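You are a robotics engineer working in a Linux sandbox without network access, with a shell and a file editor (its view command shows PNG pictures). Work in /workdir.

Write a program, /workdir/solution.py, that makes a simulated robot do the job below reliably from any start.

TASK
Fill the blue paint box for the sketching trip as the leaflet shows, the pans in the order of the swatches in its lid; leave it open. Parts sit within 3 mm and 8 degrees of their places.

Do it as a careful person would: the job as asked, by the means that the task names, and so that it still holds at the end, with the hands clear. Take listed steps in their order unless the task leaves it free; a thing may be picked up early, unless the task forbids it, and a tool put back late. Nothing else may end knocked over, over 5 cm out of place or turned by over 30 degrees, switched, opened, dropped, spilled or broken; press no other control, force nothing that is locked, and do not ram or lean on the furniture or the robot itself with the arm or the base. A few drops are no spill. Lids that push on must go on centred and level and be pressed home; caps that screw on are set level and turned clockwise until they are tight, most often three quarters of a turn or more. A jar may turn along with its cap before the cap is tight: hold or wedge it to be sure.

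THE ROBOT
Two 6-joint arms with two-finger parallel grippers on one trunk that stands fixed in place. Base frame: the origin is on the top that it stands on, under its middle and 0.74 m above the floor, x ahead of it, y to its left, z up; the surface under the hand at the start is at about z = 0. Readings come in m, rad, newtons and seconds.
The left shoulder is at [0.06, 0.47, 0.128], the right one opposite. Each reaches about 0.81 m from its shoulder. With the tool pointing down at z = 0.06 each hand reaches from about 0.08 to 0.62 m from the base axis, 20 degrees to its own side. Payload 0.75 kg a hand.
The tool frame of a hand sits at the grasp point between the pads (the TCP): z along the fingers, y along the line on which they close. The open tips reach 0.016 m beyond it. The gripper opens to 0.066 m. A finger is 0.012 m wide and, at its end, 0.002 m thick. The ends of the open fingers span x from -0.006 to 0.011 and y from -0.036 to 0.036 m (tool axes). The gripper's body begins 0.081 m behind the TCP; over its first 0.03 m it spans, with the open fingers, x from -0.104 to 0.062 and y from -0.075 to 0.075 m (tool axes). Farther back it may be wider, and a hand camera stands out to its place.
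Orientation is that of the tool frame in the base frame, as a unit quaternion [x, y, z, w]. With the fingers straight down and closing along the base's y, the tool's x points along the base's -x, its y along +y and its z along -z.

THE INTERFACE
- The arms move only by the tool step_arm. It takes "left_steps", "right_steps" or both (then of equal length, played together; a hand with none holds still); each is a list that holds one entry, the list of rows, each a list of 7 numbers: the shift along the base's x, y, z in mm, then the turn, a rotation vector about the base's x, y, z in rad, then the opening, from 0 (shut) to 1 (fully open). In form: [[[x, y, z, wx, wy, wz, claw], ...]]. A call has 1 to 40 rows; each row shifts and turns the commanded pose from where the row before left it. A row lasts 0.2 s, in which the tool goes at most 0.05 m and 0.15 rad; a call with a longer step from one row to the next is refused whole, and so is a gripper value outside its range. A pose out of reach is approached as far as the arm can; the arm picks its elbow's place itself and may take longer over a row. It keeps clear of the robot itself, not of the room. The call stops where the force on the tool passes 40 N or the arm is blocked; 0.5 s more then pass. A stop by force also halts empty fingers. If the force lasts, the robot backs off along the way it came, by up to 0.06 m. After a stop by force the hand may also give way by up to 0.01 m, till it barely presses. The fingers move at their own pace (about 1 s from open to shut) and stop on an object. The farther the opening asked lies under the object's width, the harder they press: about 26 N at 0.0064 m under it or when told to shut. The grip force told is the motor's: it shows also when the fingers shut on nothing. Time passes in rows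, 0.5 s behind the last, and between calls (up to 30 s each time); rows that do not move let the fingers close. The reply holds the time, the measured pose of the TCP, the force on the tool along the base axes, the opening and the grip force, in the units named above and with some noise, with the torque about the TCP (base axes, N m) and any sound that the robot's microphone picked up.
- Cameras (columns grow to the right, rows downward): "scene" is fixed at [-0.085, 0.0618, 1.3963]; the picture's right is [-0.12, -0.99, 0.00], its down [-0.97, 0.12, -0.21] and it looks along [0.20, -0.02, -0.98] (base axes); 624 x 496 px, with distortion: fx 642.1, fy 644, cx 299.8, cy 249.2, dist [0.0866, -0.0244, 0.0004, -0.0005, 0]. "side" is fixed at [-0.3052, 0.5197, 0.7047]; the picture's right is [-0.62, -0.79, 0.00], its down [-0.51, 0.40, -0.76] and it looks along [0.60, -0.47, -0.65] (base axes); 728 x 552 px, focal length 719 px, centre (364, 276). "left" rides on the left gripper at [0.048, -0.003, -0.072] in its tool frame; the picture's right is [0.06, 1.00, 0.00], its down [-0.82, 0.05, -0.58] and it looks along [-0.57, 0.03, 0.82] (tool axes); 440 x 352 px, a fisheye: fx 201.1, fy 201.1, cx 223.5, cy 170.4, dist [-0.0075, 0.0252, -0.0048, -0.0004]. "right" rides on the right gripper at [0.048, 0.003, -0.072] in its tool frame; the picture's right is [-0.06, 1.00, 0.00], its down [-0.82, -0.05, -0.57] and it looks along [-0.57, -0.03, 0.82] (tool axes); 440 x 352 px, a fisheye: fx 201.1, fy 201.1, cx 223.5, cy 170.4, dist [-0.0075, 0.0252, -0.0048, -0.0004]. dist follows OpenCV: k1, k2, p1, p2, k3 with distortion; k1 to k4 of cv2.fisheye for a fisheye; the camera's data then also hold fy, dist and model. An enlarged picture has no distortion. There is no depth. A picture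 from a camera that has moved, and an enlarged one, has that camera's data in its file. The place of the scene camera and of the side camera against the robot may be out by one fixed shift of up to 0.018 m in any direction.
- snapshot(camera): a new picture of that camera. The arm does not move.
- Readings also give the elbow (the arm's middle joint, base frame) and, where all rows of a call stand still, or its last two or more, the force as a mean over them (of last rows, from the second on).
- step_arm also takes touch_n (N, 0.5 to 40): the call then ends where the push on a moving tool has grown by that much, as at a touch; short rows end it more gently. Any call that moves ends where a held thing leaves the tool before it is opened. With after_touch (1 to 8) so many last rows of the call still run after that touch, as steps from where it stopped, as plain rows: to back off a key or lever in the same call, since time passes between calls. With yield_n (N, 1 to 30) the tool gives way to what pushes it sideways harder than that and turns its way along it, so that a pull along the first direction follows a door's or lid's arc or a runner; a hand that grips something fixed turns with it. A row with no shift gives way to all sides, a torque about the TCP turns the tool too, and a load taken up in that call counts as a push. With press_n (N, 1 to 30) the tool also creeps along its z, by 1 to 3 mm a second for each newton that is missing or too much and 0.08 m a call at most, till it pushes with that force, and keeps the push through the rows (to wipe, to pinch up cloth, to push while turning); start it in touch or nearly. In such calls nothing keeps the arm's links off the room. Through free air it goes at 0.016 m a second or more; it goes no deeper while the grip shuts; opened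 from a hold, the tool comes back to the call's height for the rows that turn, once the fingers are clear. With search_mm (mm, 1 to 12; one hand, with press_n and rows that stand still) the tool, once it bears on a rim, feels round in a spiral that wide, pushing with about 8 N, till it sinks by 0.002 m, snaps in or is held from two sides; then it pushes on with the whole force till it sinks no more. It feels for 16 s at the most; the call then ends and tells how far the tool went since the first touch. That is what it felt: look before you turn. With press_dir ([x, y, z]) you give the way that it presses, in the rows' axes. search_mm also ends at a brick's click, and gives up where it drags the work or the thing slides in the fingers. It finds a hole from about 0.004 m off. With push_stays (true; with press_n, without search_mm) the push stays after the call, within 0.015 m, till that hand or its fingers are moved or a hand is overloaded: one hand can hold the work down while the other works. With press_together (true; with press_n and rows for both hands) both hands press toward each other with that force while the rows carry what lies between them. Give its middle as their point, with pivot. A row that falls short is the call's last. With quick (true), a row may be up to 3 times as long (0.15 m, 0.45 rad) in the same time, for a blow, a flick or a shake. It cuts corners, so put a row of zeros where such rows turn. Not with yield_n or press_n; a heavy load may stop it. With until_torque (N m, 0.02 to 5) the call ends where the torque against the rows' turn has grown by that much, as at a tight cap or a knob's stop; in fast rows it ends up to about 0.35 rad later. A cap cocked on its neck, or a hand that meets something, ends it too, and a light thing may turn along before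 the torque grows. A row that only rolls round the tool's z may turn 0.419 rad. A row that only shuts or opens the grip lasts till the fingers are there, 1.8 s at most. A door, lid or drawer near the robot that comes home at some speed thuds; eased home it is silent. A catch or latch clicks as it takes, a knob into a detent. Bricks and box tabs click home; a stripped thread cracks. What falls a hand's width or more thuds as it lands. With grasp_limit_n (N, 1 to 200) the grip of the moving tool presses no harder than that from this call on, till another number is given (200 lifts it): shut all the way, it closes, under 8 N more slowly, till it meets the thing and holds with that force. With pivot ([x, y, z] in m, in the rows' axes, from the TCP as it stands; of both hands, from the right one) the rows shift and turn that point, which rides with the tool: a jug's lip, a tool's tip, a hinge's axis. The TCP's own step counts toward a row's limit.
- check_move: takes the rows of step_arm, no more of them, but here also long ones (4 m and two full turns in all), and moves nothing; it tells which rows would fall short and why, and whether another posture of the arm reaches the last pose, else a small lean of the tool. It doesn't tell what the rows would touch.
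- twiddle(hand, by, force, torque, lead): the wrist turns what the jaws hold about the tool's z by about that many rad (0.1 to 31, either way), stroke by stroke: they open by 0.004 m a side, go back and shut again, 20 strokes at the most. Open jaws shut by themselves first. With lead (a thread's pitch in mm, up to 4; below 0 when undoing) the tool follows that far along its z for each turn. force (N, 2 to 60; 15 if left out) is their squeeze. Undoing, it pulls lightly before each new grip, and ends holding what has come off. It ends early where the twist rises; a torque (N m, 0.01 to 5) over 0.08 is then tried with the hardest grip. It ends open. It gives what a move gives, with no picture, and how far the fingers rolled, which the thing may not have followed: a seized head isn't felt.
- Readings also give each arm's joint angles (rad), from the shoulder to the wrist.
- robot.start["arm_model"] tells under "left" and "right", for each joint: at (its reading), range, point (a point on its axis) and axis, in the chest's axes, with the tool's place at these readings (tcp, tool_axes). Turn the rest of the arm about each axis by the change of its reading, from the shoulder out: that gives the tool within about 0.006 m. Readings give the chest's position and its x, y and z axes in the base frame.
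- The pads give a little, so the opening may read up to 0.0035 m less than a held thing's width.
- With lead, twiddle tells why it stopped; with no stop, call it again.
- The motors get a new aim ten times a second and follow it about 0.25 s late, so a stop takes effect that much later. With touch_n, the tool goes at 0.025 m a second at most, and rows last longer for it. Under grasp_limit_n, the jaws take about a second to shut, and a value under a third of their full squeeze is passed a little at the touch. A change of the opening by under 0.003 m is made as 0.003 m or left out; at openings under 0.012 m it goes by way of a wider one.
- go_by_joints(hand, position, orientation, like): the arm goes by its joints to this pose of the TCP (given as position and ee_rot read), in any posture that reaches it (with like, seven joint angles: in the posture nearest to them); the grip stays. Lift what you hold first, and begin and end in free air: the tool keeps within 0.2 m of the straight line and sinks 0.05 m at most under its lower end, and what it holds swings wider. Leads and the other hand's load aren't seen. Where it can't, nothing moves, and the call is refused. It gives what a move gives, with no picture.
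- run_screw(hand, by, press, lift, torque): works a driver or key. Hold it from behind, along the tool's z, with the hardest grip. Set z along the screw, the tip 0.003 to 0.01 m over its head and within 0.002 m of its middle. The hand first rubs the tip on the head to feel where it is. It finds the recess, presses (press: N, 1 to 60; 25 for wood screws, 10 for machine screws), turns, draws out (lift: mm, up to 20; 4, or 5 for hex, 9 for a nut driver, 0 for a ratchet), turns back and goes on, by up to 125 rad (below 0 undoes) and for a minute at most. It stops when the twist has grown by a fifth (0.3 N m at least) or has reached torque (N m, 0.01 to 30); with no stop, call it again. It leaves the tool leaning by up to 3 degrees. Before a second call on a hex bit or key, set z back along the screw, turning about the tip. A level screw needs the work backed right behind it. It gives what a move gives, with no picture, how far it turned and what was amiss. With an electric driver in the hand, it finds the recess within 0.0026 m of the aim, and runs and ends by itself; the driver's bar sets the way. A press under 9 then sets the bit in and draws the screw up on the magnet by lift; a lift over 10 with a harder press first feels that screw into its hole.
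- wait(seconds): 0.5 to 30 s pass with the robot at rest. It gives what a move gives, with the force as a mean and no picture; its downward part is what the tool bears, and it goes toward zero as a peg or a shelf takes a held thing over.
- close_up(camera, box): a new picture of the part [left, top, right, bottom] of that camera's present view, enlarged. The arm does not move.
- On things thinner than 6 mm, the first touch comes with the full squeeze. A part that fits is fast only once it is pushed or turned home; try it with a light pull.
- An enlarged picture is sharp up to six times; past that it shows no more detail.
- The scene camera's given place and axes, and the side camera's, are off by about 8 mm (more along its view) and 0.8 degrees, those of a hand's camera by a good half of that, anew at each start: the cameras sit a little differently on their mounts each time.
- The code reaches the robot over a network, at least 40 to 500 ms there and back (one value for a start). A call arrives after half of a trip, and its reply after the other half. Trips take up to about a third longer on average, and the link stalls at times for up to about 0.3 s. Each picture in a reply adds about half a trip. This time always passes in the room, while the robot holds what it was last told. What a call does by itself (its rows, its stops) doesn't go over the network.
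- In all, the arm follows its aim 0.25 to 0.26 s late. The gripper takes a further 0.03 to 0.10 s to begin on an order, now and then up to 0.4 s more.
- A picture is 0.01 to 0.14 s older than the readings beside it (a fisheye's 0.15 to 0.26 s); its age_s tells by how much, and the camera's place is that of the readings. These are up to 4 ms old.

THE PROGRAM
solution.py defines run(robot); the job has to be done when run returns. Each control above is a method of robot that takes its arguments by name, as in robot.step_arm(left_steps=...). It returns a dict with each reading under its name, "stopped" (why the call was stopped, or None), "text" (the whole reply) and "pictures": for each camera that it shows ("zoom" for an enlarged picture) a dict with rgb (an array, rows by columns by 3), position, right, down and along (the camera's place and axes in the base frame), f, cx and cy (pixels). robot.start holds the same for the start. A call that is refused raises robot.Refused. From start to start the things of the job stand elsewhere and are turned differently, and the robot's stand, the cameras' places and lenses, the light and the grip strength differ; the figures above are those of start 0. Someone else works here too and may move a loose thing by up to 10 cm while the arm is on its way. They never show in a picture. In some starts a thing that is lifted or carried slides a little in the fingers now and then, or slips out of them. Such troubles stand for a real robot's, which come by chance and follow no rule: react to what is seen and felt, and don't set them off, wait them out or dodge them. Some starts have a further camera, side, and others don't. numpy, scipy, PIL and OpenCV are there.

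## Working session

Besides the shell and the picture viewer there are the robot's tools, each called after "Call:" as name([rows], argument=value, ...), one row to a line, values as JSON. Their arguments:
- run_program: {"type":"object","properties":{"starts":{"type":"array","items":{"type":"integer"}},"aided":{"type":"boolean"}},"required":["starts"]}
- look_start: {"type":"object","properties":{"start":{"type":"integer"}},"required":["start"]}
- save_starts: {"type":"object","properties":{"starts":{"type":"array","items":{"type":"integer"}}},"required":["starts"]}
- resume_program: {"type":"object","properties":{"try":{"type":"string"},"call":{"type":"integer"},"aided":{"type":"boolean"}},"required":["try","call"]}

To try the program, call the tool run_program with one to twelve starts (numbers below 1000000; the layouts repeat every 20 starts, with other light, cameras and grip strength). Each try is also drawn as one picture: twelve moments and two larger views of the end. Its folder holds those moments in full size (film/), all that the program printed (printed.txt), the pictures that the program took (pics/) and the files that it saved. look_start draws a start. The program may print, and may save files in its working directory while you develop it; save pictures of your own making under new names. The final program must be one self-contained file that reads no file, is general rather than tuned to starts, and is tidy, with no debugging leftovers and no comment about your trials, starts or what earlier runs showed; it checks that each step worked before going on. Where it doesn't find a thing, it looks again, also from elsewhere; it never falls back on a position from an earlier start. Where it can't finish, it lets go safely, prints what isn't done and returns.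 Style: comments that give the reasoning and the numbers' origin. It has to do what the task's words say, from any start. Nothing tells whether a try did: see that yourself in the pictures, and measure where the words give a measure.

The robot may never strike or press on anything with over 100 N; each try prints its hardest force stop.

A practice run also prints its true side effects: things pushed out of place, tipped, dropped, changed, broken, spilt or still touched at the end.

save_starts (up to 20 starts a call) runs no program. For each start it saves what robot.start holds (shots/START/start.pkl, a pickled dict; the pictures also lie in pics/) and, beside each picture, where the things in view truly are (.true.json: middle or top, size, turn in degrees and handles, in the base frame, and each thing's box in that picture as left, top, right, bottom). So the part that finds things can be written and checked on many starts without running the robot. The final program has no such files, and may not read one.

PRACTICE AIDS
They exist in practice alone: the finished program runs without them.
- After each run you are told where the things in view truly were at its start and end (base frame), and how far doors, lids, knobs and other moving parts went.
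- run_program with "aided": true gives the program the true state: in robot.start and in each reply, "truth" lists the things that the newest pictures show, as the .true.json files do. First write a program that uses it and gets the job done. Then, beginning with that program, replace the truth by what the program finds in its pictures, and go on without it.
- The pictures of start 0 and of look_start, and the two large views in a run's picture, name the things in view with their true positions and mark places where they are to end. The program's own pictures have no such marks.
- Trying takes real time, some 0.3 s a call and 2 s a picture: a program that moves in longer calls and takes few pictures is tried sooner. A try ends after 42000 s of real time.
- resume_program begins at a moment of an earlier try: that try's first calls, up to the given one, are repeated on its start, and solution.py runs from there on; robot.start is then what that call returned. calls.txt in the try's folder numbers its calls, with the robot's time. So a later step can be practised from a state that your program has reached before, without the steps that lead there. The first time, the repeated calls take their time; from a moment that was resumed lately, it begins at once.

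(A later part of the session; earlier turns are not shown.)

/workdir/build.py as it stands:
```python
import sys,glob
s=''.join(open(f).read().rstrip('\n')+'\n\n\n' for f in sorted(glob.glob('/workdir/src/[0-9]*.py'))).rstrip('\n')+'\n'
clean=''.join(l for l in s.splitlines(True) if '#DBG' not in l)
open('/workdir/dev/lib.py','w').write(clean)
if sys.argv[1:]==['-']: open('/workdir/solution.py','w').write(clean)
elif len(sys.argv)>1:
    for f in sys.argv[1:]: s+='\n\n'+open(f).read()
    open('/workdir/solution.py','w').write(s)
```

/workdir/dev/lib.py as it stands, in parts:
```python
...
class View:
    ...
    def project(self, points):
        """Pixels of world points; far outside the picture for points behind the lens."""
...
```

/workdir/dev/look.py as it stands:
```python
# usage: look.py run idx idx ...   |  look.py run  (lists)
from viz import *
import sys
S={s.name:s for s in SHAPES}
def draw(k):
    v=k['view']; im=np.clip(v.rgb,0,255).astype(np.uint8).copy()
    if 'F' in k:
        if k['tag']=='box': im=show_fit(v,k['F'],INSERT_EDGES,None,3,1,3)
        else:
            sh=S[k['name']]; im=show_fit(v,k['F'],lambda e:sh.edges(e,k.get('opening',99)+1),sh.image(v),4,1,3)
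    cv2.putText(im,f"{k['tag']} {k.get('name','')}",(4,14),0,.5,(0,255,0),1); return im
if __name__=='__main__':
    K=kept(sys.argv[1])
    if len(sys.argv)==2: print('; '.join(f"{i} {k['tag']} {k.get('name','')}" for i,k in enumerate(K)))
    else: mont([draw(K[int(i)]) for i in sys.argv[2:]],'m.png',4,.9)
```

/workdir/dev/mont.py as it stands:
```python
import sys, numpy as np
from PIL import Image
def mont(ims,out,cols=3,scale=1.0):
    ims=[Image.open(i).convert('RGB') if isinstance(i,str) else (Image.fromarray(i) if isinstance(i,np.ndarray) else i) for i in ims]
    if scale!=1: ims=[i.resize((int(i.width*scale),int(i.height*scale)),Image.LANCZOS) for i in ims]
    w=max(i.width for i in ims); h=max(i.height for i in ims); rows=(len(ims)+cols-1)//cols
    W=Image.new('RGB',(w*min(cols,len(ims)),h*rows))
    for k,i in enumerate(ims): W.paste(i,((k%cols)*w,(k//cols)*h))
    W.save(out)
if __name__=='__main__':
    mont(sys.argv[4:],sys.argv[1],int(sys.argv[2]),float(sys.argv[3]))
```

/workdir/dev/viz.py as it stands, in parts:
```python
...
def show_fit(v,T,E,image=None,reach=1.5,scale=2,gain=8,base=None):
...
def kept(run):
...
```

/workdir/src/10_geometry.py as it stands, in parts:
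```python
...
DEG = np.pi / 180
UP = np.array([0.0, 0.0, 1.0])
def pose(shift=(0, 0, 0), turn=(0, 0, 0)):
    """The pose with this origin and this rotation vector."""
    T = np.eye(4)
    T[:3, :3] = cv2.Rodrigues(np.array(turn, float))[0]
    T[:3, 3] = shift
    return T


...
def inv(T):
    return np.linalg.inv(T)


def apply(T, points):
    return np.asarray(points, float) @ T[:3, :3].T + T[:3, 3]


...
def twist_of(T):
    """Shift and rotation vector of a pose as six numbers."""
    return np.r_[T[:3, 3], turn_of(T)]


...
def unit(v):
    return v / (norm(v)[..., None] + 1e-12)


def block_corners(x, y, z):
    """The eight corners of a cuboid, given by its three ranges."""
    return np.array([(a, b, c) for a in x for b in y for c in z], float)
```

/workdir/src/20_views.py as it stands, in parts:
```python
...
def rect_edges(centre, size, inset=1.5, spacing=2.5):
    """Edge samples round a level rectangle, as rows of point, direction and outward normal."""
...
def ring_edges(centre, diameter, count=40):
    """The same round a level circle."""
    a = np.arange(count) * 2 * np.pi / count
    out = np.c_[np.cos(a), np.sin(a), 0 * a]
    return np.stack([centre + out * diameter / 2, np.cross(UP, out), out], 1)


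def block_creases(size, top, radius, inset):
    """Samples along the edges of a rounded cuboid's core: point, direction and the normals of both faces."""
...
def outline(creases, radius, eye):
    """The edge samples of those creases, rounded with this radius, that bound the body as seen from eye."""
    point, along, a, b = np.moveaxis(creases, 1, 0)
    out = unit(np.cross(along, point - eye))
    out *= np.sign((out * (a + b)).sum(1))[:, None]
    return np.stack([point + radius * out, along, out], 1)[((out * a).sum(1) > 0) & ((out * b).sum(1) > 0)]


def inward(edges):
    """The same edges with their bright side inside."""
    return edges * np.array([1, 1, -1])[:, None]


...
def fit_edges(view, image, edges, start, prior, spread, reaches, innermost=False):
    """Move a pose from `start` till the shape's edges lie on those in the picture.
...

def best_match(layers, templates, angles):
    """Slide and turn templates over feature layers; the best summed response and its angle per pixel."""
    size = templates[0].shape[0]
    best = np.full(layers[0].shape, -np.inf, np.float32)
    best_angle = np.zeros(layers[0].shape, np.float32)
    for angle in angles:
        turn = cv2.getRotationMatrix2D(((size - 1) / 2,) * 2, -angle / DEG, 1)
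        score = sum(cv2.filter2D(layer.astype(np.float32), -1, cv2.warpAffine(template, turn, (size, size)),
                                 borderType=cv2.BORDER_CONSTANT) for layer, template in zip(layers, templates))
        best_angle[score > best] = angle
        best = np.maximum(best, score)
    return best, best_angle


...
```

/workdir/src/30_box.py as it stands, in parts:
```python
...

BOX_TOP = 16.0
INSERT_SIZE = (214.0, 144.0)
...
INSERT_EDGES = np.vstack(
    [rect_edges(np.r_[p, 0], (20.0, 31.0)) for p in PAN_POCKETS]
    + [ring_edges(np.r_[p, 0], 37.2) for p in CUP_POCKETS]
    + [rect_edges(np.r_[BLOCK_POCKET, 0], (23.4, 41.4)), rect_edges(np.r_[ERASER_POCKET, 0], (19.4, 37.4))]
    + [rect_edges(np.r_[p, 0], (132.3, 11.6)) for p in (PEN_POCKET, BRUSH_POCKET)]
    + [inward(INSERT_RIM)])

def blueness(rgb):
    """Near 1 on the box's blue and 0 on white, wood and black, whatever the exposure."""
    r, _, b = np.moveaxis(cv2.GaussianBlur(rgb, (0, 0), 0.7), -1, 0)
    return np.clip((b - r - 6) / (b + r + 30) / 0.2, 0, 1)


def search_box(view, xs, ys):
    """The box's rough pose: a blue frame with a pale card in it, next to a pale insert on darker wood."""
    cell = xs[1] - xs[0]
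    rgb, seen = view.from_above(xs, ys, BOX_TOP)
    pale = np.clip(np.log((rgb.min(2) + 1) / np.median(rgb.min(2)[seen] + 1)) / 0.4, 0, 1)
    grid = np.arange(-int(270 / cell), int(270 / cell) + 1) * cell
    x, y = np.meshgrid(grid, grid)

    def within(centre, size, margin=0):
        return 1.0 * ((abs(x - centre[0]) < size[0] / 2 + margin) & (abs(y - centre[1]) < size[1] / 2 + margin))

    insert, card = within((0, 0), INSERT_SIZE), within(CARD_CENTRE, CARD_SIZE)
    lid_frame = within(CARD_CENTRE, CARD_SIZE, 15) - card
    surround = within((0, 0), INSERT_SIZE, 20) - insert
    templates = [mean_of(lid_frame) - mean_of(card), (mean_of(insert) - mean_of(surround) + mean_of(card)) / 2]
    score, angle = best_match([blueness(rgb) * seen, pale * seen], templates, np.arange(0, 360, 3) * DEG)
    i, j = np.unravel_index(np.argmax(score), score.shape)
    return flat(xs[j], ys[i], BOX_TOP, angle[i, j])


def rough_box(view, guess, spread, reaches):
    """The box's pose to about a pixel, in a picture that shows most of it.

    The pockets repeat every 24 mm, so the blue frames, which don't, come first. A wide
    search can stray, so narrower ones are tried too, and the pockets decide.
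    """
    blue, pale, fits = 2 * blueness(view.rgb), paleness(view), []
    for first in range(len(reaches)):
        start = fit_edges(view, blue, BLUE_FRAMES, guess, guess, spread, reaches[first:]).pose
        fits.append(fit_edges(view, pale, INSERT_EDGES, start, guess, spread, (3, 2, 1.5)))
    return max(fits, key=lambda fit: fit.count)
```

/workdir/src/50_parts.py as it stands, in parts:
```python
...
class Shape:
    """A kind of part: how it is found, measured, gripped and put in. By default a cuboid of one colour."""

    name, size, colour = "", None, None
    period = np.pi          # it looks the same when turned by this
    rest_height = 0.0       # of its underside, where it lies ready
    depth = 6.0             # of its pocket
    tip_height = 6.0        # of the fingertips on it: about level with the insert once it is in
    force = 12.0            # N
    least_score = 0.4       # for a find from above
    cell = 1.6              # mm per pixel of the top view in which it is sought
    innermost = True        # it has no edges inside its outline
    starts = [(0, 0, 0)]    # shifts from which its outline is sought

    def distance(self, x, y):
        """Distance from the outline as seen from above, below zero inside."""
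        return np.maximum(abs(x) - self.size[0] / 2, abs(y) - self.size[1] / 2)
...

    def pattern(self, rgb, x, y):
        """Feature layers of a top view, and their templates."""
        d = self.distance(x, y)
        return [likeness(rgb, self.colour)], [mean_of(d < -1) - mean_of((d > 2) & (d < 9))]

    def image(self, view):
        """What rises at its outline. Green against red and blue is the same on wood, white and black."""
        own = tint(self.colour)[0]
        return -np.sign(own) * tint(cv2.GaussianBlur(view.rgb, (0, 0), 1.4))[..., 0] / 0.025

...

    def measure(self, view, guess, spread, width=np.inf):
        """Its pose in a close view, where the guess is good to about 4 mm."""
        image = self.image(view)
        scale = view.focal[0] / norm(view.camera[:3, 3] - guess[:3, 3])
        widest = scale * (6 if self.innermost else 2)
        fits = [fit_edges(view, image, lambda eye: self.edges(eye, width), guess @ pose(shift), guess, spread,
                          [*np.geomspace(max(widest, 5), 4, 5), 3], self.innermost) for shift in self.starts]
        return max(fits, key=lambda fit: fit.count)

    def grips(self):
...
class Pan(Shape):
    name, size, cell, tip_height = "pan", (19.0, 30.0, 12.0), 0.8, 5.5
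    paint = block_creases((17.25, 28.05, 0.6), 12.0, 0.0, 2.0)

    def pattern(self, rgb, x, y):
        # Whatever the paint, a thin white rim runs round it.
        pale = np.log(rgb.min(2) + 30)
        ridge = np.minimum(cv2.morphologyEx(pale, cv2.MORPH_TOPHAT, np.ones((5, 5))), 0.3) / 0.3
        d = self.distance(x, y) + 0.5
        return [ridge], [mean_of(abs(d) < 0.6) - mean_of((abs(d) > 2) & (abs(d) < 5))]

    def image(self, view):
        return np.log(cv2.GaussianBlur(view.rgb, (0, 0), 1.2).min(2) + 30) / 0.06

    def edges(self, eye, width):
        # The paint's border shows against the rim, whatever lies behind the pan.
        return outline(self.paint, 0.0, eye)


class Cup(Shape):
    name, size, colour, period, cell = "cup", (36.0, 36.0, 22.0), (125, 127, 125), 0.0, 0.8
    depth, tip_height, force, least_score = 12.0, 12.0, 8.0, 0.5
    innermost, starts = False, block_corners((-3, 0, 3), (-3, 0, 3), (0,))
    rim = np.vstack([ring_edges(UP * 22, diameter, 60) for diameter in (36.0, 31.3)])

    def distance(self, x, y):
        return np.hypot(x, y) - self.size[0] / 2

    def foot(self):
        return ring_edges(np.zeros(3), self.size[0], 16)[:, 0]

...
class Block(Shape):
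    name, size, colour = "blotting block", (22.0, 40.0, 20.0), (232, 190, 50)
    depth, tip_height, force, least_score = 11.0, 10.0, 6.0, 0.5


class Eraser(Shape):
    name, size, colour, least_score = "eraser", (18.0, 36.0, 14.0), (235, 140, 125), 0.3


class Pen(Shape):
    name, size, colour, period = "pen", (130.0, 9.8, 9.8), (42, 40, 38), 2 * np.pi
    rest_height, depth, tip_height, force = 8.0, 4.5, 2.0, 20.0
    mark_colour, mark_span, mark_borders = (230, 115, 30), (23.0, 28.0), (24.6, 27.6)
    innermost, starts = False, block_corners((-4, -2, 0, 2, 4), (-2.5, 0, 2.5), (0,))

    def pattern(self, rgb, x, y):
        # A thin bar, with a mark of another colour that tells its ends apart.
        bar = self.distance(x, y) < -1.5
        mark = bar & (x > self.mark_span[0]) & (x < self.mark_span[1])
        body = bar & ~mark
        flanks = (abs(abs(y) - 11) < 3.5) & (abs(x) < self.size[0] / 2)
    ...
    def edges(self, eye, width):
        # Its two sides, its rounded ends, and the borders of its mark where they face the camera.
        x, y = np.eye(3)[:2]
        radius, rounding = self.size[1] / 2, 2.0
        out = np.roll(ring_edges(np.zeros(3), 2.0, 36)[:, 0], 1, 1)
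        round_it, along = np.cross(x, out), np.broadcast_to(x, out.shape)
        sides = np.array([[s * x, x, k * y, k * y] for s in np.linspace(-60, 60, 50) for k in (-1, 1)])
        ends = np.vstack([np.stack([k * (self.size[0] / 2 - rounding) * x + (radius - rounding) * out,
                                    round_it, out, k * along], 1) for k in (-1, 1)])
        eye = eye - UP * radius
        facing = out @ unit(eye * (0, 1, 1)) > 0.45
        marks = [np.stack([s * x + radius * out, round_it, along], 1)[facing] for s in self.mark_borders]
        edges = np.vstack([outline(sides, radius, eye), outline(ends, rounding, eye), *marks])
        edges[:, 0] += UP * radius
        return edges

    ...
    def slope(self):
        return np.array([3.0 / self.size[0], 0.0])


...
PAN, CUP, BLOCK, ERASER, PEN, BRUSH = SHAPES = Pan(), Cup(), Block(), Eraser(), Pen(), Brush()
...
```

View /workdir/dev/m.png

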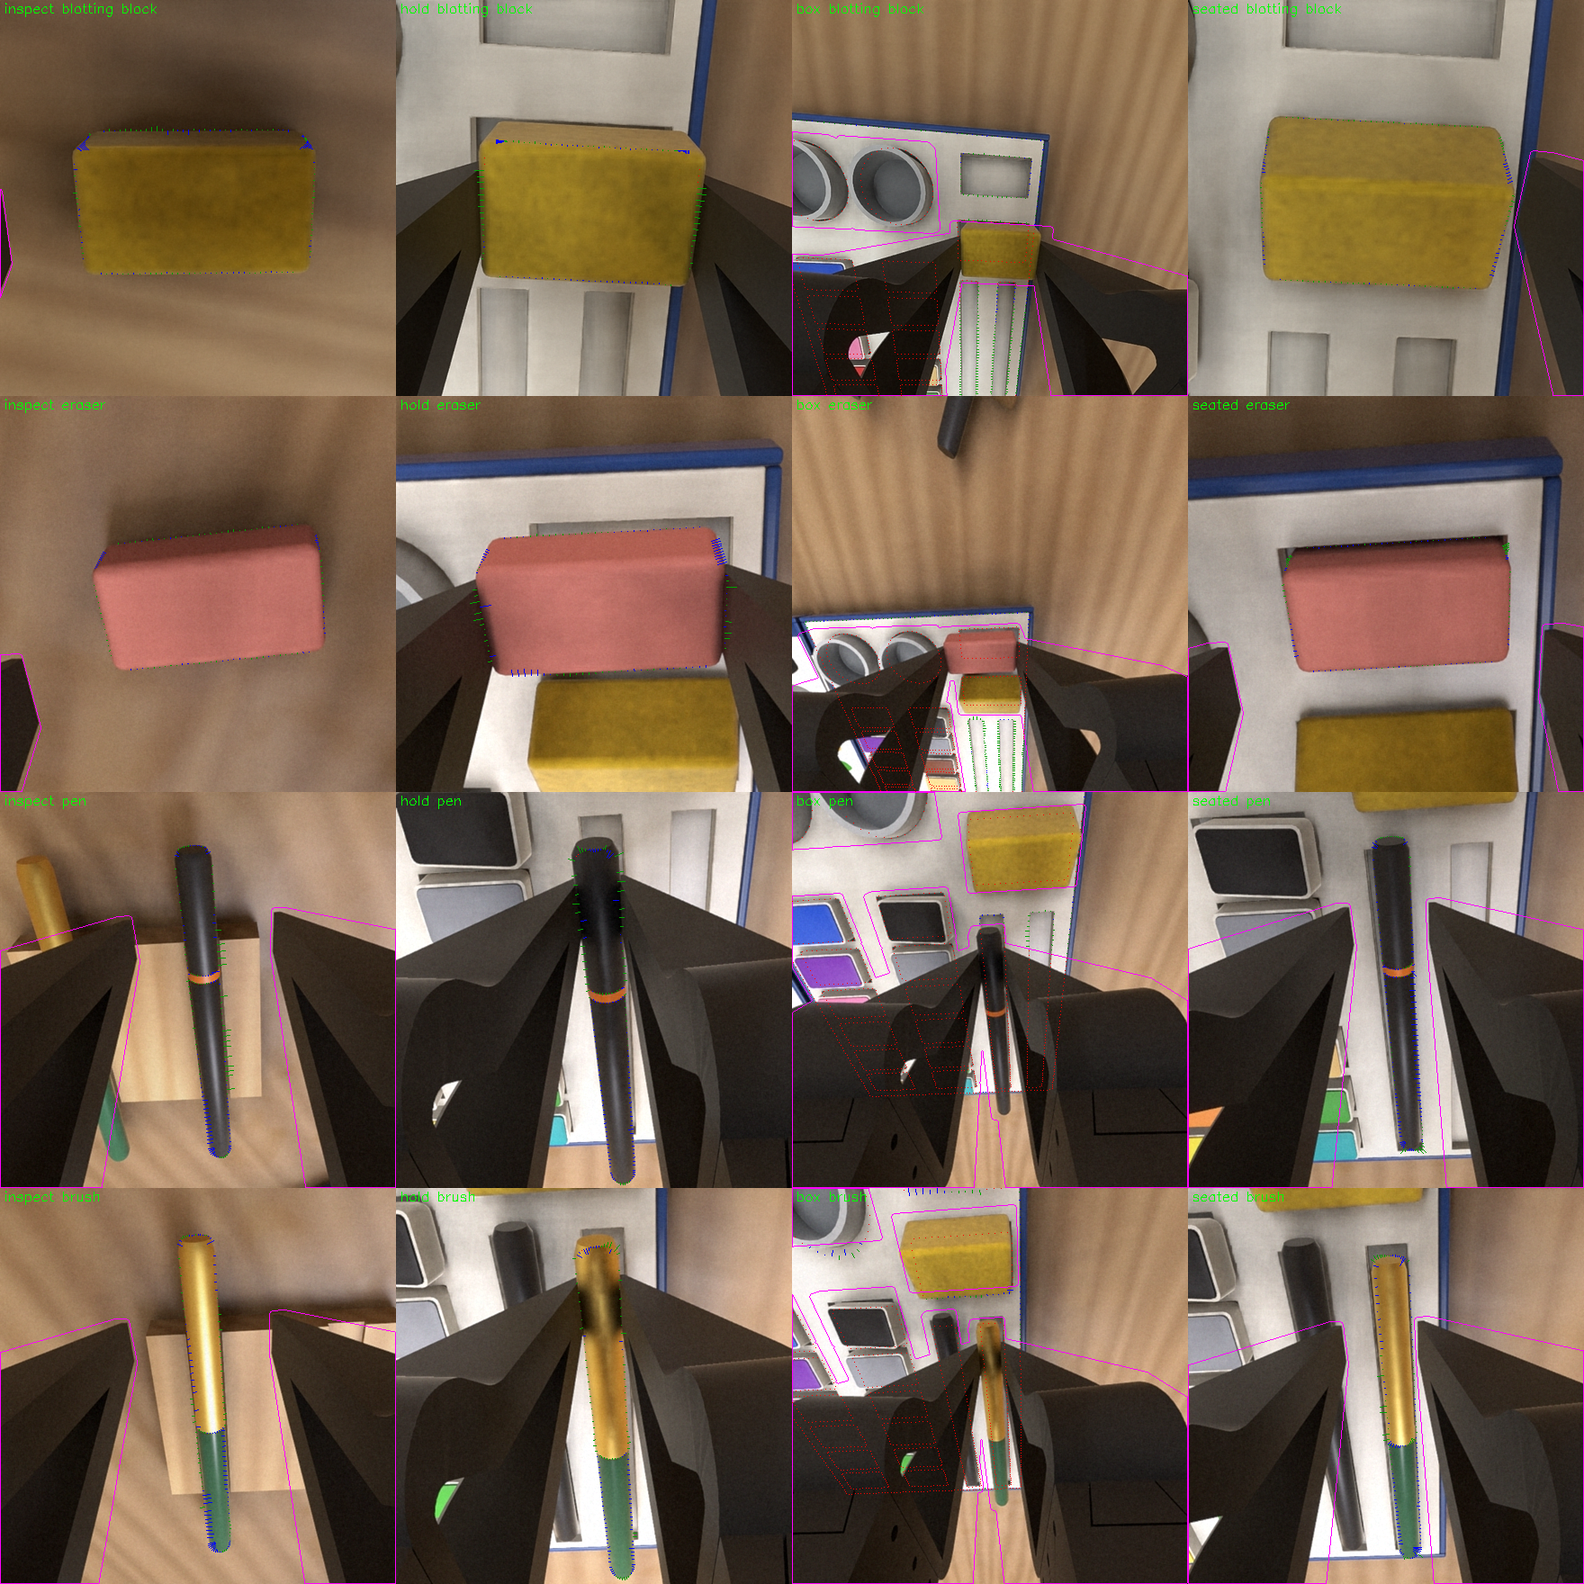

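```bash
cd /workdir/dev; python3 look.py 013_start11 | tr ';' '\n' | tail -42 | tr '\n' ';'; echo; grep -n -A70 '^pen' ../runs/013_start11/notes.txt | head -130
```

```text
 70 box water cup 2; 71 seated cup; 72 inspect blotting block; 73 hold blotting block; 74 box blotting block; 75 box blotting block; 76 seated blotting block; 77 inspect eraser; 78 hold eraser; 79 box eraser; 80 box eraser; 81 seated eraser; 82 inspect pen; 83 hold pen; 84 box pen; 85 hold pen; 86 box pen; 87 hold pen; 88 box pen; 89 hold pen; 90 box pen; 91 hold pen; 92 box pen; 93 inspect pen; 94 inspect pen; 95 trouble ; 96 inspect brush; 97 hold brush; 98 box brush; 99 hold brush; 100 box brush; 101 hold brush; 102 box brush; 103 hold brush; 104 box brush; 105 hold brush; 106 box brush; 107 inspect brush; 108 hold brush; 109 box brush; 110 box brush; 111 seated brush;
358:pen
359-   plan right 0.82 1.82 [50.    0.    2.87  0.27 -0.    3.13]
360-   inspect 0.79 128 [-0.07  0.88 -1.23  0.01 -0.86  0.38]
361-   take miss [ 0.21 -0.48  0.65]
362-   grip 8.5
363-   way 1.0 0 (-1, 0)
364-   hold 0.8 130 [-0.35 -0.5   1.29  0.1  -0.6   0.3 ] 8.5
365-   box 0.51 40 [ 3.    0.69  0.74 -0.06 -0.06 -0.15]
366-      above [-2.61  0.95] 3.3 5.7 yaw -0.41
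367-      dip [-1.93  0.14] -2.2 1.0 yaw 0.2
368-      slide [1.9 1.9] -2.6 1.0 yaw -0.24
369-      slide [4.48 2.38] -1.9 1.1 yaw -0.14
370-      slide [6.36 2.45] -2.2 1.0 yaw -0.04
371-      level [5.33 1.2 ] 0.4 2.5 yaw 0.31
372-   way 1.0 0 (-1, 0)
373-   hold 0.78 127 [-6.57  0.27 -1.71  0.03  0.22 -0.14] 8.5
374-   box 0.67 70 [-5.74 -0.62 -0.06  0.15 -0.14  0.05]
375-      above [-2.33 -0.18] 2.0 5.0 yaw -0.21
376-      dip [-1.5   0.07] -0.7 2.1 yaw -0.22
377-      dip more [-1.57  0.15] -3.4 -0.8 yaw -0.23
378-      slide [2.04 1.18] -3.5 -0.9 yaw -0.29
379-      slide [4.86 1.91] -3.4 -0.9 yaw -0.53
380-      slide [7.41 2.51] -3.0 -1.0 yaw -0.77
381-      level [6.11 1.01] -1.1 1.8 yaw 0.04
382-   way 1.0 0 (-1, 0)
383-   hold 0.79 128 [-2.67  0.2   0.87  0.07 -1.17 -0.19] 8.5
384-   box 0.72 83 [ 2.31  0.25 -0.01 -0.29  0.25 -0.18]
385-      above [-0.9  -1.41] 3.6 6.6 yaw -0.02
386-      again [-2.03 -0.21] 1.5 4.8 yaw 0.15
387-      dip [-2.89 -0.55] -1.7 1.3 yaw -0.15
388-      slide [1.69 1.16] -0.6 1.1 yaw -0.41
389-      slide [3.92 2.51] -0.3 1.2 yaw -0.72
390-      slide [5.89 2.7 ] -0.4 1.3 yaw -0.72
391-      level [5.67 1.8 ] 1.3 4.1 yaw 0.02
392-   way 1.0 0 (-1, 0)
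393-   hold 0.78 127 [-4.15 -0.01 -0.22 -0.   -0.5  -0.03] 8.5
394-   box 0.57 65 [ 3.43 -0.07 -0.01 -0.15  0.32 -0.04]
395-      above [-0.49 -0.13] 4.6 7.7 yaw 0.22
396-      again [-1.37 -2.09] 1.8 4.6 yaw 0.18
397-      again [-1.77 -2.19] 1.6 4.4 yaw 0.18
398-      again [-1.8 -0.4] 0.0 4.4 yaw -0.3
399-      dip [-1.66  0.32] 0.5 2.7 yaw 0.33
400-      dip more [-1.62  0.83] -0.7 1.1 yaw 0.24
401-      dip more [-1.63  1.07] -0.7 1.1 yaw 0.06
402-      dip more [-1.57  1.  ] -0.3 1.1 yaw 0.14
403-      slide [1.51 2.73] -0.7 1.1 yaw -0.13
404-      slide [3.   3.19] -0.6 1.2 yaw -0.06
405-      slide [4.08 3.61] -1.0 1.0 yaw -0.13
406-      level [5.02 3.8 ] 1.1 4.9 yaw 0.01
407-   way 1.0 0 (-1, 0)
408-   hold 0.8 130 [-2.78  0.07  0.3   0.11 -1.22 -0.15] 8.5
409-   box 0.66 45 [-2.71  0.26  0.93 -0.    0.12  0.14]
410-      above [-1.34 -0.03] 4.2 6.6 yaw -0.06
411-      dip [-1.22 -1.41] -1.0 1.8 yaw 0.06
412-      dip more [-1.03 -1.34] -0.9 1.9 yaw 0.04
413-      dip more [-0.9  -1.46] -0.8 1.8 yaw 0.13
414-      dip more [-0.9  -1.36] -0.8 1.8 yaw 0.13
415-      slide [2.09 0.43] -1.0 1.6 yaw 0.02
416-      slide [5.19 1.71] -1.1 1.6 yaw -0.23
417-      slide [5.59 2.  ] -1.2 1.5 yaw -0.45
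418-      level [6.59 1.87] 1.7 5.3 yaw 0.07
419-   plan left 0.96 1.96 [50.    0.    2.    0.    0.    3.14]
420:pen
421-   plan left 0.96 1.96 [50.    0.    2.    0.    0.    3.14]
422-   inspect 0.54 87 [ 1.65  0.72 -0.82  0.    0.52  0.45]
423-find_box 0.68 791 [304.83  68.74  16.03   0.    -0.    -1.58]
424-   find pen 0.42 [-34.  -67.2] 3 [73. 70. 70.]
425-   find pen 0.51 [148.4  60.8] 0 [101.  79.  58.]
426-   find brush 0.63 [ 358.  -156.8] -104 [184. 134.  78.]
427-   find brush 0.55 [372.4 -97.6] 76 [181. 142. 100.]
428:pen
429-   plan left 0.96 1.96 [50.    0.    2.    0.    0.    3.14]
430-   inspect 0.58 94 [ 4.64  1.43  1.59  0.   -0.04 -0.39]
431-   take miss [-0.28 -0.66  1.05]
432-   grip 0.0
433-TROUBLE the fingers missed it
434-find_box 0.68 791 [304.83  68.74  16.03   0.    -0.    -1.58]
435-   find pen 0.42 [-34.  -67.2] 3 [73. 69. 70.]
436-   find pen 0.51 [148.4  60.8] 0 [101.  80.  58.]
437-   find brush 0.63 [ 358.  -156.8] -104 [184. 136.  77.]
438-   find brush 0.55 [372.4 -97.6] 76 [181. 142.  99.]
439-brush
440-   plan right 0.96 1.96 [50.    0.    2.    0.    0.    3.14]
441-   inspect 0.68 101 [-2.    0.62 -3.32 -0.   -0.11  0.47]
442-   take miss [-0.24 -1.05  0.85]
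443-   grip 8.5
444-   way 1.0 0 (-1, 0)
445-   hold 0.87 127 [ 2.51 -0.44  3.72  0.06 -0.94  0.36] 8.5
446-   box 0.4 39 [-4.31 -4.22 -0.23 -0.01  0.15  0.41]
447-find_box 0.68 791 [304.83  68.74  16.03   0.    -0.    -1.58]
448-   way 1.0 0 (-1, 0)
449-   hold 0.84 124 [-0.46 -0.16  0.05 -0.01 -0.04 -0.06] 8.5
450-   box 0.4 32 [-0.17 -4.3  -0.03  0.07 -0.02  0.57]
451-find_box 0.68 791 [304.83  68.74  16.03   0.    -0.    -1.58]
452-   way 1.0 0 (-1, 0)
453-   hold 0.87 129 [-0.52 -0.1   0.06  0.08  0.19 -0.01] 8.5
454-   box 0.78 36 [-0.36  0.07  0.22  0.01 -0.03 -0.04]
455-      above [-1.77  1.54] 3.5 6.6 yaw -0.06
456-      again [-2.27 -0.25] 2.9 6.1 yaw -0.22
457-      dip [-0.73 -1.01] 1.1 3.6 yaw 0.41
458-      dip more [-0.73 -1.07] 1.1 3.6 yaw 0.5
459-      dip more [-0.73 -1.07] 1.1 3.6 yaw 0.5
460-      dip more [-0.75 -1.11] 1.7 3.5 yaw 0.48
461-      slide [ 2.54 -0.06] 1.8 3.7 yaw 0.74
462-      slide [5.26 0.94] 1.7 3.4 yaw 0.43
463-      slide [6.8  1.66] 1.1 3.4 yaw 0.28
464-      level [6.61 1.14] 2.7 6.9 yaw 0.6
465-   way 1.0 0 (-1, 0)
466-   hold 0.89 133 [-0.1   0.28  0.06 -0.02  0.02 -0.14] 8.5
467-   box 0.92 59 [-0.04  0.41 -0.04  0.13 -0.08  0.  ]
468-      above [-3.26 -0.34] 1.4 5.5 yaw -0.26
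469-      dip [-1.42 -0.2 ] 1.3 4.0 yaw -0.11
470-      dip more [-1.42 -0.26] 1.3 4.0 yaw -0.03
471-      dip more [-1.39 -0.28] 1.5 4.0 yaw -0.03
472-      dip more [-1.37 -0.26] 1.6 4.0 yaw -0.03
473-      slide [2.97 1.18] 1.7 3.7 yaw 0.06
474-      slide [6.33 2.17] 2.2 3.7 yaw 0.07
475-      slide [7.01 2.56] 2.1 3.8 yaw -0.08
476-      level [7.83 2.42] 3.2 8.0 yaw 0.24
477-   way 1.0 0 (-1, 0)
478-   hold 0.79 117 [-4.26 -0.11 -3.11  0.07  1.05 -0.01] 8.5
479-   box 0.99 79 [-0.13 -0.19 -0.06  0.06 -0.05 -0.09]
480-      above [-3.64 -1.29] 0.1 4.5 yaw -0.14
481-      again [-0.09 -0.74] 4.0 5.9 yaw -0.07
482-      again [-2.06  2.68] 3.0 5.7 yaw -0.07
483-      again [-1.4  -2.65] 0.3 3.5 yaw 0.09
484-      dip [-2.18  0.98] -2.5 0.9 yaw -0.08
485-      slide [2.72 3.43] -1.8 0.3 yaw -0.15
486-      slide [3.71 3.26] -2.8 0.1 yaw -0.37
487-      slide [5.99 3.59] -2.6 -0.3 yaw -0.04
```

```bash
cd /workdir/dev; cat > t30.py <<'E'
from viz import *
K=kept('013_start2')
ims=[]
for i in (80,81,84,85,86,89):
    k=K[i]; v=k['view']
    for x in (62,-62):
        c=v.project(apply(k['F'],(x,0,5)))
        im=cv2.getRectSubPix(v.rgb,(70,70),tuple(c)); im=255*(np.clip(im/255,0,1)**0.7)
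        ims.append(cv2.resize(im.astype(np.uint8),None,fx=3.6,fy=3.6,interpolation=cv2.INTER_CUBIC))
mont(ims[::2]+ims[1::2],'m.png',6,1)
E
python3 t30.py
```

```text
(no output)
```

View /workdir/dev/m.png

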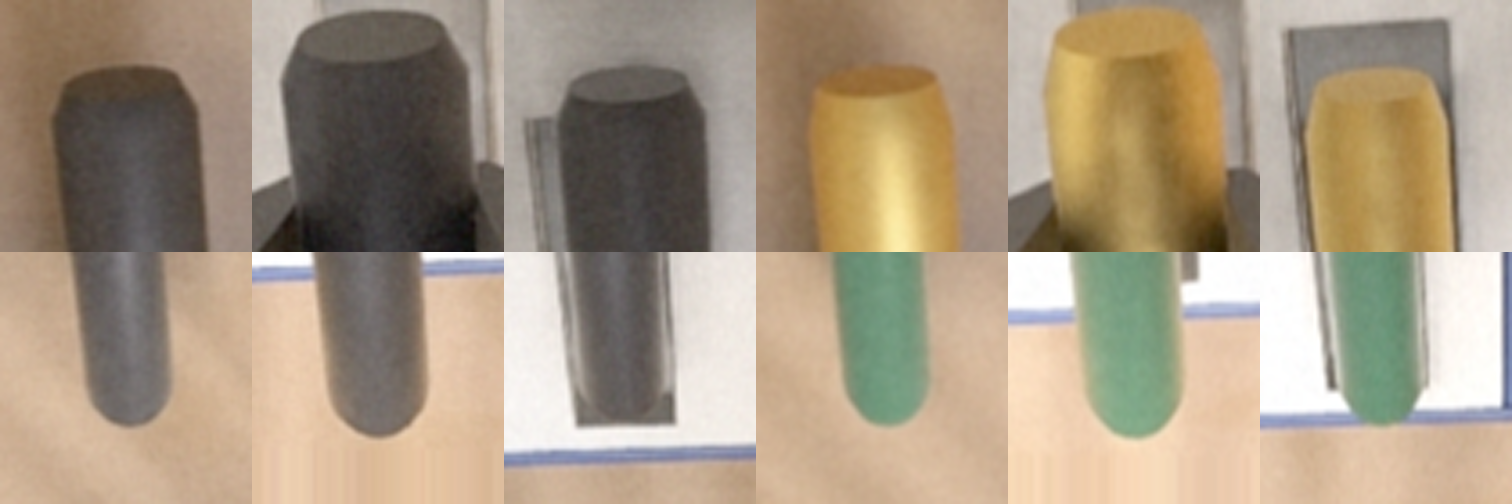

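```bash
cd /workdir; cp -r src dev/src_013; python3 - <<'E'
import re
def sub(f,a,b,n=1):
    s=open(f).read(); assert s.count(a)>=1,(f,a); 
    if n==1: assert s.count(a)==1,(f,a,s.count(a))
    open(f,'w').write(s.replace(a,b))
f='src/30_box.py'
s=open(f).read()
a=s.index('BOX_TOP = '); b=s.index('def blueness')
s=s[:a]+'''BOX_TOP = 17.0
INSERT_SIZE = (214.0, 144.0)
CARD_CENTRE, CARD_SIZE = np.array([0.0, 153.0, -13.0]), (190.0, 120.0)
BOX_OUTLINE = ((-110.0, 110.0), (-75.0, 228.0))       # with the open lid
SWATCHES = np.array([(-74.3 + 29.7 * i, y, CARD_CENTRE[2]) for y in (179.5, 127.0) for i in range(6)])
PAN_POCKETS = [(-90.0 + 24 * i, y) for y in (50.0, 2.0) for i in range(6)]
CUP_POCKETS = [(80.0, 48.0), (80.0, 4.0)]
BLOCK_POCKET, ERASER_POCKET = (54.0, -48.0), (89.0, -48.0)
PEN_POCKET, BRUSH_POCKET = (-37.0, -34.0), (-37.0, -58.0)

INSERT_CORNERS = block_corners((-110, 0, 110), (-75, 0, 75), (0,))
INSERT_RIM = rect_edges(np.zeros(3), INSERT_SIZE)
BLUE_FRAMES = np.vstack([INSERT_RIM, rect_edges(CARD_CENTRE, CARD_SIZE)])


'''+s[b:]
s=s.replace('def search_box(view, xs, ys):','def search_box(view, xs, ys, angles):').replace('templates, np.arange(0, 360, 3) * DEG)','templates, angles)')
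s=s.replace('def rough_box(view, guess, spread, reaches):','def rough_box(view, edges, guess, spread, reaches):').replace('pale, INSERT_EDGES, start','pale, edges, start')
open(f,'w').write(s)

f='src/20_views.py'
sub(f,'''def inward(edges):''','''def shifted(edges, shift):
    return edges + np.outer((1, 0, 0), shift)


def inward(edges):''')

f='src/50_parts.py'
sub(f,'''    depth = 6.0             # of its pocket
    tip_height = 6.0        # of the fingertips on it: about level with the insert once it is in
''','''    pocket_size, depth = None, 6.0
    tip_height = 6.5        # of the fingertips on it: just above the insert once it is in
    dip, sink = 2.5, 3.0    # how deep its low corner goes before it slides, and how much deeper meanwhile
''')
sub(f,'''    def pattern(self, rgb, x, y):
        """Feature layers''','''    def pocket_edges(self):
        """Its empty pocket, which is darker than the insert's top."""
        return rect_edges(np.zeros(3), self.pocket_size)

    def seated_edges(self):
        """What shows where the box is, once the part is in."""
        return np.empty((0, 3, 3))

    def pattern(self, rgb, x, y):
        """Feature layers''')
sub(f,'''        widest = scale * (6 if self.innermost else 2)
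        fits = [fit_edges(view, image, lambda eye: self.edges(eye, width), guess @ pose(shift), guess, spread,
                          [*np.geomspace(max(widest, 5), 4, 5), 3], self.innermost) for shift in self.starts]
        return max(fits, key=lambda fit: fit.count)
''','''
        def edges(eye):
            samples = self.edges(eye, width)
            return samples[samples[:, 0, 2] > sunk]

        searches = [(shift, 2, False) for shift in self.starts] + [((0, 0, 0), 6, True)] * self.innermost
        fits = [fit_edges(view, image, edges, guess @ pose(shift), guess, spread,
                          [*np.geomspace(max(scale * reach, 5), 4, 5), 3], innermost)
                for shift, reach, innermost in searches]
        return max(fits, key=lambda fit: fit.count)
''')
sub(f,'''    def measure(self, view, guess, spread, width=np.inf):
        """Its pose in a close view, where the guess is good to about 4 mm."""''','''    def measure(self, view, guess, spread, width=np.inf, sunk=-np.inf):
        """Its pose in a close view, where the guess is good to about 4 mm. What lies below `sunk` is hidden."""''')
sub(f,'''    name, size, cell, tip_height = "pan", (19.0, 30.0, 12.0), 0.8, 5.5
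    paint = block_creases((17.25, 28.05, 0.6), 12.0, 0.0, 2.0)
''','''    name, size, cell = "pan", (19.0, 30.0, 12.0), 0.8
    pocket_size, depth, tip_height = (20.0, 31.0), 5.0, 5.5
    paint_size = (17.25, 28.05, 0.6)
    paint = block_creases(paint_size, size[2], 0.0, 2.0)

    def seated_edges(self):
        return rect_edges(UP * (self.size[2] - self.depth - self.paint_size[2] / 2), self.paint_size)
''')
sub(f,'''    depth, tip_height, force, least_score = 12.0, 12.0, 8.0, 0.5
''','''    depth, tip_height, force, least_score = 11.0, 12.0, 8.0, 0.5
''')
sub(f,'''    def pattern(self, rgb, x, y):
        # A grey disc''','''    def pocket_edges(self):
        return ring_edges(np.zeros(3), 37.2)

    def pattern(self, rgb, x, y):
        # A grey disc''')
sub(f,'''    depth, tip_height, force, least_score = 11.0, 10.0, 6.0, 0.5
''','''    pocket_size, depth, tip_height, force, least_score = (23.4, 41.4), 9.0, 10.0, 6.0, 0.5
''')
sub(f,'''    name, size, colour, least_score = "eraser", (18.0, 36.0, 14.0), (235, 140, 125), 0.3
''','''    name, size, colour = "eraser", (18.0, 36.0, 14.0), (235, 140, 125)
    pocket_size, least_score = (19.4, 37.4), 0.3
''')
sub(f,'''    rest_height, depth, tip_height, force = 8.0, 4.5, 2.0, 20.0
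''','''    pocket_size, depth, rest_height, force = (132.3, 11.6), 4.5, 9.0, 20.0
    tip_height, dip, sink = 2.0, 4.0, 0.0       # the fingers reach under its axis, and don't fit into the groove
''')
s=open(f).read()
a=s.index('        # Its two sides, its rounded ends'); b=s.index('        edges[:, 0] += UP * radius')
s=s[:a]+'''        # Its sides, but for the end at the camera, where the black fingers are; the discs in which
        # its tapered ends finish; and the borders of its mark. All only where they face the camera.
        x, y = np.eye(3)[:2]
        radius = self.size[1] / 2
        eye = eye - UP * radius
        near = x * np.sign(eye[0])
        out = np.roll(ring_edges(np.zeros(3), 2.0, 48)[:, 0], 1, 1)
        facing = out @ unit(eye * (0, 1, 1))

        def ring(centre, r):
            return np.stack([centre + r * out, np.cross(x, out), np.broadcast_to(x, out.shape)], 1)

        sides = np.array([[s * near, x, k * y, k * y] for s in np.linspace(-58, 34, 20) for k in (-1, 1)])
        end = near * self.size[0] / 2
        edges = np.vstack([outline(sides, radius, eye), ring(end, 0.8 * radius)[abs(facing) > 0.45],
                           ring(-end, 0.8 * radius)[facing > 0.45],
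                           *[ring(s * x, radius)[facing > 0.45] for s in self.mark_borders]])
'''+s[b:]
s=s.replace("np.array([3.0 / self.size[0], 0.0])","np.array([5.0 / self.size[0], 0.0])")
open(f,'w').write(s)
E
python3 build.py
cd dev; cat > t31.py <<'E'
# refit holds/inspects of non-pan shapes with the new models
from viz import *
import sys
np.set_printoptions(precision=2, suppress=True, linewidth=200)
DG=np.array([1,1,1,57.3,57.3,57.3])
S={s.name:s for s in SHAPES}
ims=[]
for run in ('013_start2','013_start11'):
    for i,k in enumerate(kept(run)):
        if k['tag'] in('inspect','hold','seated') and k['name'] in sys.argv[1].split(','):
            sh=S[k['name']]; v=k['view']; T=k['T']
            w=k.get('opening',98)+1
            sp={'inspect':[4,4,3,.01,.01,.1],'hold':[3,2,3,.03,.08,.04],'seated':[2,2,3,.05,.05,.03]}[k['tag']]
            f=sh.measure(v,T,sp,w,sh.depth+1 if k['tag']=='seated' and sh not in(PEN,BRUSH) else -99)
            print(run,i,k['tag'],sh.name,round(f.share,2),f.count,twist_of(inv(T)@f.pose)*DG)
            ims.append(show_fit(v,f.pose,lambda e:sh.edges(e,w),sh.image(v),4,1,3))
mont(ims[:12],'m.png',4,.9)
E
python3 t31.py "pen,brush,blotting block,eraser"
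```

```text
013_start2 70 inspect blotting block 0.89 124 [-0.48 -0.52 -0.27 -0.16  0.82  3.38]
013_start2 71 hold blotting block 0.77 98 [  4.91   0.28  -2.92   0.24 -11.53   0.05]
013_start2 74 seated blotting block 0.67 59 [-0.24  0.25  5.57  1.52 -3.99 -0.17]
013_start2 75 inspect eraser 1.0 112 [-0.64  0.31 -1.18 -0.01  0.46  3.14]
013_start2 76 hold eraser 0.73 80 [ 0.37  0.43 -0.08  0.07  2.11 -0.13]
013_start2 79 seated eraser 1.0 70 [-0.8  -0.8  -0.97  0.34 -0.49 -0.03]
013_start2 80 inspect pen 0.88 110 [-1.55  1.16 -0.92  0.01 -0.25  0.23]
013_start2 81 hold pen 0.77 92 [-0.58 -0.58  0.59  0.06  0.01  0.09]
013_start2 84 seated pen 0.72 90 [ 0.81 -1.25  0.32  0.18  0.03 -0.17]
013_start2 85 inspect brush 0.83 86 [ 0.94  0.57 -0.17  0.   -0.63 -0.06]
013_start2 86 hold brush 0.87 90 [-0.8  -0.06  0.29 -0.   -0.61 -0.39]
013_start2 89 seated brush 0.66 71 [-2.1  -0.97 -0.73  0.04  0.4  -0.08]
013_start11 72 inspect blotting block 0.96 134 [-2.23 -0.58 -3.75  0.4   0.81  2.56]
013_start11 73 hold blotting block 0.79 104 [ 1.68  0.29  0.79 -0.73  3.06  0.06]
013_start11 76 seated blotting block 0.92 81 [-0.73  0.46  0.33 -0.07 -0.73 -0.  ]
013_start11 77 inspect eraser 1.0 112 [ 1.76 -2.   -1.15 -0.12 -0.14 -2.54]
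013_start11 78 hold eraser 0.74 81 [-0.62  0.14  0.21 -0.32  2.74  0.35]
013_start11 81 seated eraser 1.0 70 [-0.81 -0.74 -1.54  0.03 -1.01  0.09]
013_start11 82 inspect pen 0.91 114 [-0.67  0.85 -1.79  0.02 -0.51  0.45]
013_start11 83 hold pen 0.91 114 [-1.04 -0.5   0.98  0.08 -0.14  0.31]
013_start11 85 hold pen 0.86 108 [-1.33  0.18  0.4   0.01  0.69 -0.12]
013_start11 87 hold pen 0.87 109 [ 5.07  0.14  2.59  0.02  0.62 -0.14]
013_start11 89 hold pen 0.67 84 [ 0.38 -0.02 -0.77  0.04  2.06 -0.03]
013_start11 91 hold pen 0.62 78 [ 1.45  0.08 -0.36 -0.05  1.29 -0.07]
013_start11 93 inspect pen 0.53 66 [ 5.07 -1.38  2.13  0.   -0.1  -0.9 ]
013_start11 94 inspect pen 0.64 80 [ 1.72  0.02 -2.   -0.01  1.62  0.45]
013_start11 96 inspect brush 0.84 91 [ 0.37  0.55 -0.77 -0.   -0.61  0.51]
013_start11 97 hold brush 0.91 90 [ 1.98 -0.44  3.55  0.07 -0.25  0.35]
013_start11 99 hold brush 0.92 92 [-1.   -0.16 -0.23 -0.04  0.61 -0.1 ]
013_start11 101 hold brush 0.95 96 [-0.97 -0.1  -0.12  0.11  0.76 -0.02]
013_start11 103 hold brush 0.95 97 [-0.64  0.29 -0.22 -0.06  0.65 -0.13]
013_start11 105 hold brush 0.82 89 [-0.82 -0.25 -0.37 -0.03  0.69 -0.06]
013_start11 107 inspect brush 0.97 105 [ 2.3   1.12 -2.74 -0.01 -0.58  0.01]
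013_start11 108 hold brush 0.94 102 [-0.12 -0.28  1.55  0.02 -0.54  0.11]
013_start11 111 seated brush 0.77 83 [-0.4   0.19 -2.11  0.11  2.12 -0.83]
```

```bash
cd /workdir/dev; cat > t32.py <<'E'
from viz import *
S={s.name:s for s in SHAPES}
ims=[]
for run,idx in (('013_start2',(70,71,76)),('013_start11',(72,73,78))):
    K=kept(run)
    for i in idx:
        k=K[i]; sh=S[k['name']]; v=k['view']; w=k.get('opening',98)+1
        ims.append(show_fit(v,k['T'] if k['tag']=='hold' else k['F'],lambda e:sh.edges(e,w),sh.image(v),4,1,3))
        im=sh.image(v); ims.append(cv2.applyColorMap(np.clip(128-im*16,0,255).astype(np.uint8),cv2.COLORMAP_TURBO)[...,::-1].copy())
mont(ims,'m.png',4,.9)
E
python3 t32.py
```

```text
(no output)
```

View /workdir/dev/m.png

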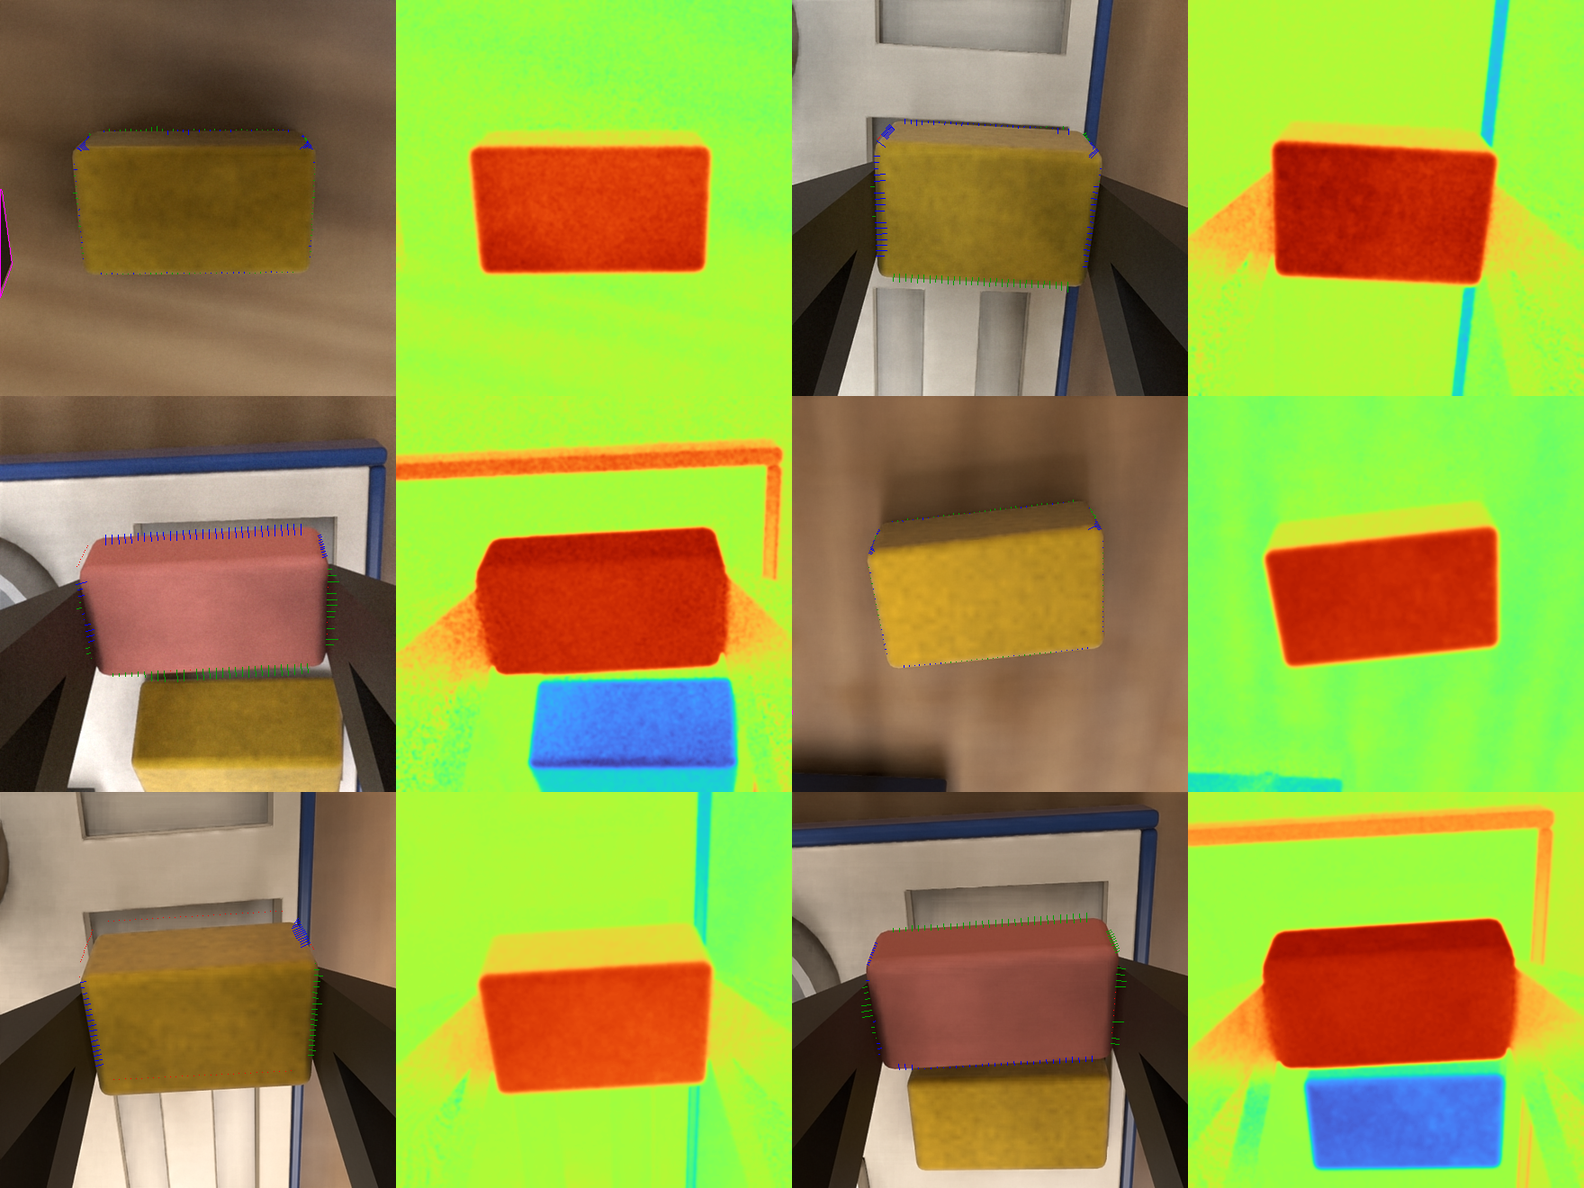

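```bash
cd /workdir; cat > dev/ed.py <<'E'
def sub(f,a,b,n=1):
    f='/workdir/src/'+f; s=open(f).read(); assert s.count(a)>=1,(f,a)
    if n==1: assert s.count(a)==1,(f,a,s.count(a))
    open(f,'w').write(s.replace(a,b))
def between(f,a,b,new):
    f='/workdir/src/'+f; s=open(f).read(); i=s.index(a); j=s.index(b,i) if b else len(s)
    open(f,'w').write(s[:i]+new+s[j:])
E
cd dev; python3 - <<'E'
from ed import *
sub('50_parts.py','''    pocket_size, depth, tip_height, force, least_score = (23.4, 41.4), 9.0, 10.0, 6.0, 0.5
''','''    pocket_size, depth, tip_height, force, least_score = (23.4, 41.4), 9.0, 10.0, 6.0, 0.5

    def edges(self, eye, width):
        # Seen at a slant, its sides are as pale as the table, so only its rounded top counts.
        top = block_creases((self.size[0], min(width, self.size[1]), 3.8), self.size[2], 1.9, 1.0)
        return outline(top, 1.9, eye)
''')
E
cd ..; python3 build.py; cd dev; python3 t31.py "blotting block"
```

```text
013_start2 70 inspect blotting block 0.94 102 [-0.42 -0.54 -0.62 -0.27  1.28  3.35]
013_start2 71 hold blotting block 0.95 91 [ 2.04  0.19 -1.96 -0.09 -2.97  0.02]
013_start2 74 seated blotting block 0.43 46 [ 2.27 -0.23  4.32 -0.39  1.15  0.15]
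013_start11 72 inspect blotting block 1.0 108 [-2.31 -0.69 -4.07 -0.03  2.07  2.41]
013_start11 73 hold blotting block 0.99 99 [ 2.95  0.3  -0.06 -0.21 -0.33  0.44]
013_start11 76 seated blotting block 1.0 108 [-0.28  0.46  0.32 -0.07 -2.86 -0.01]
```

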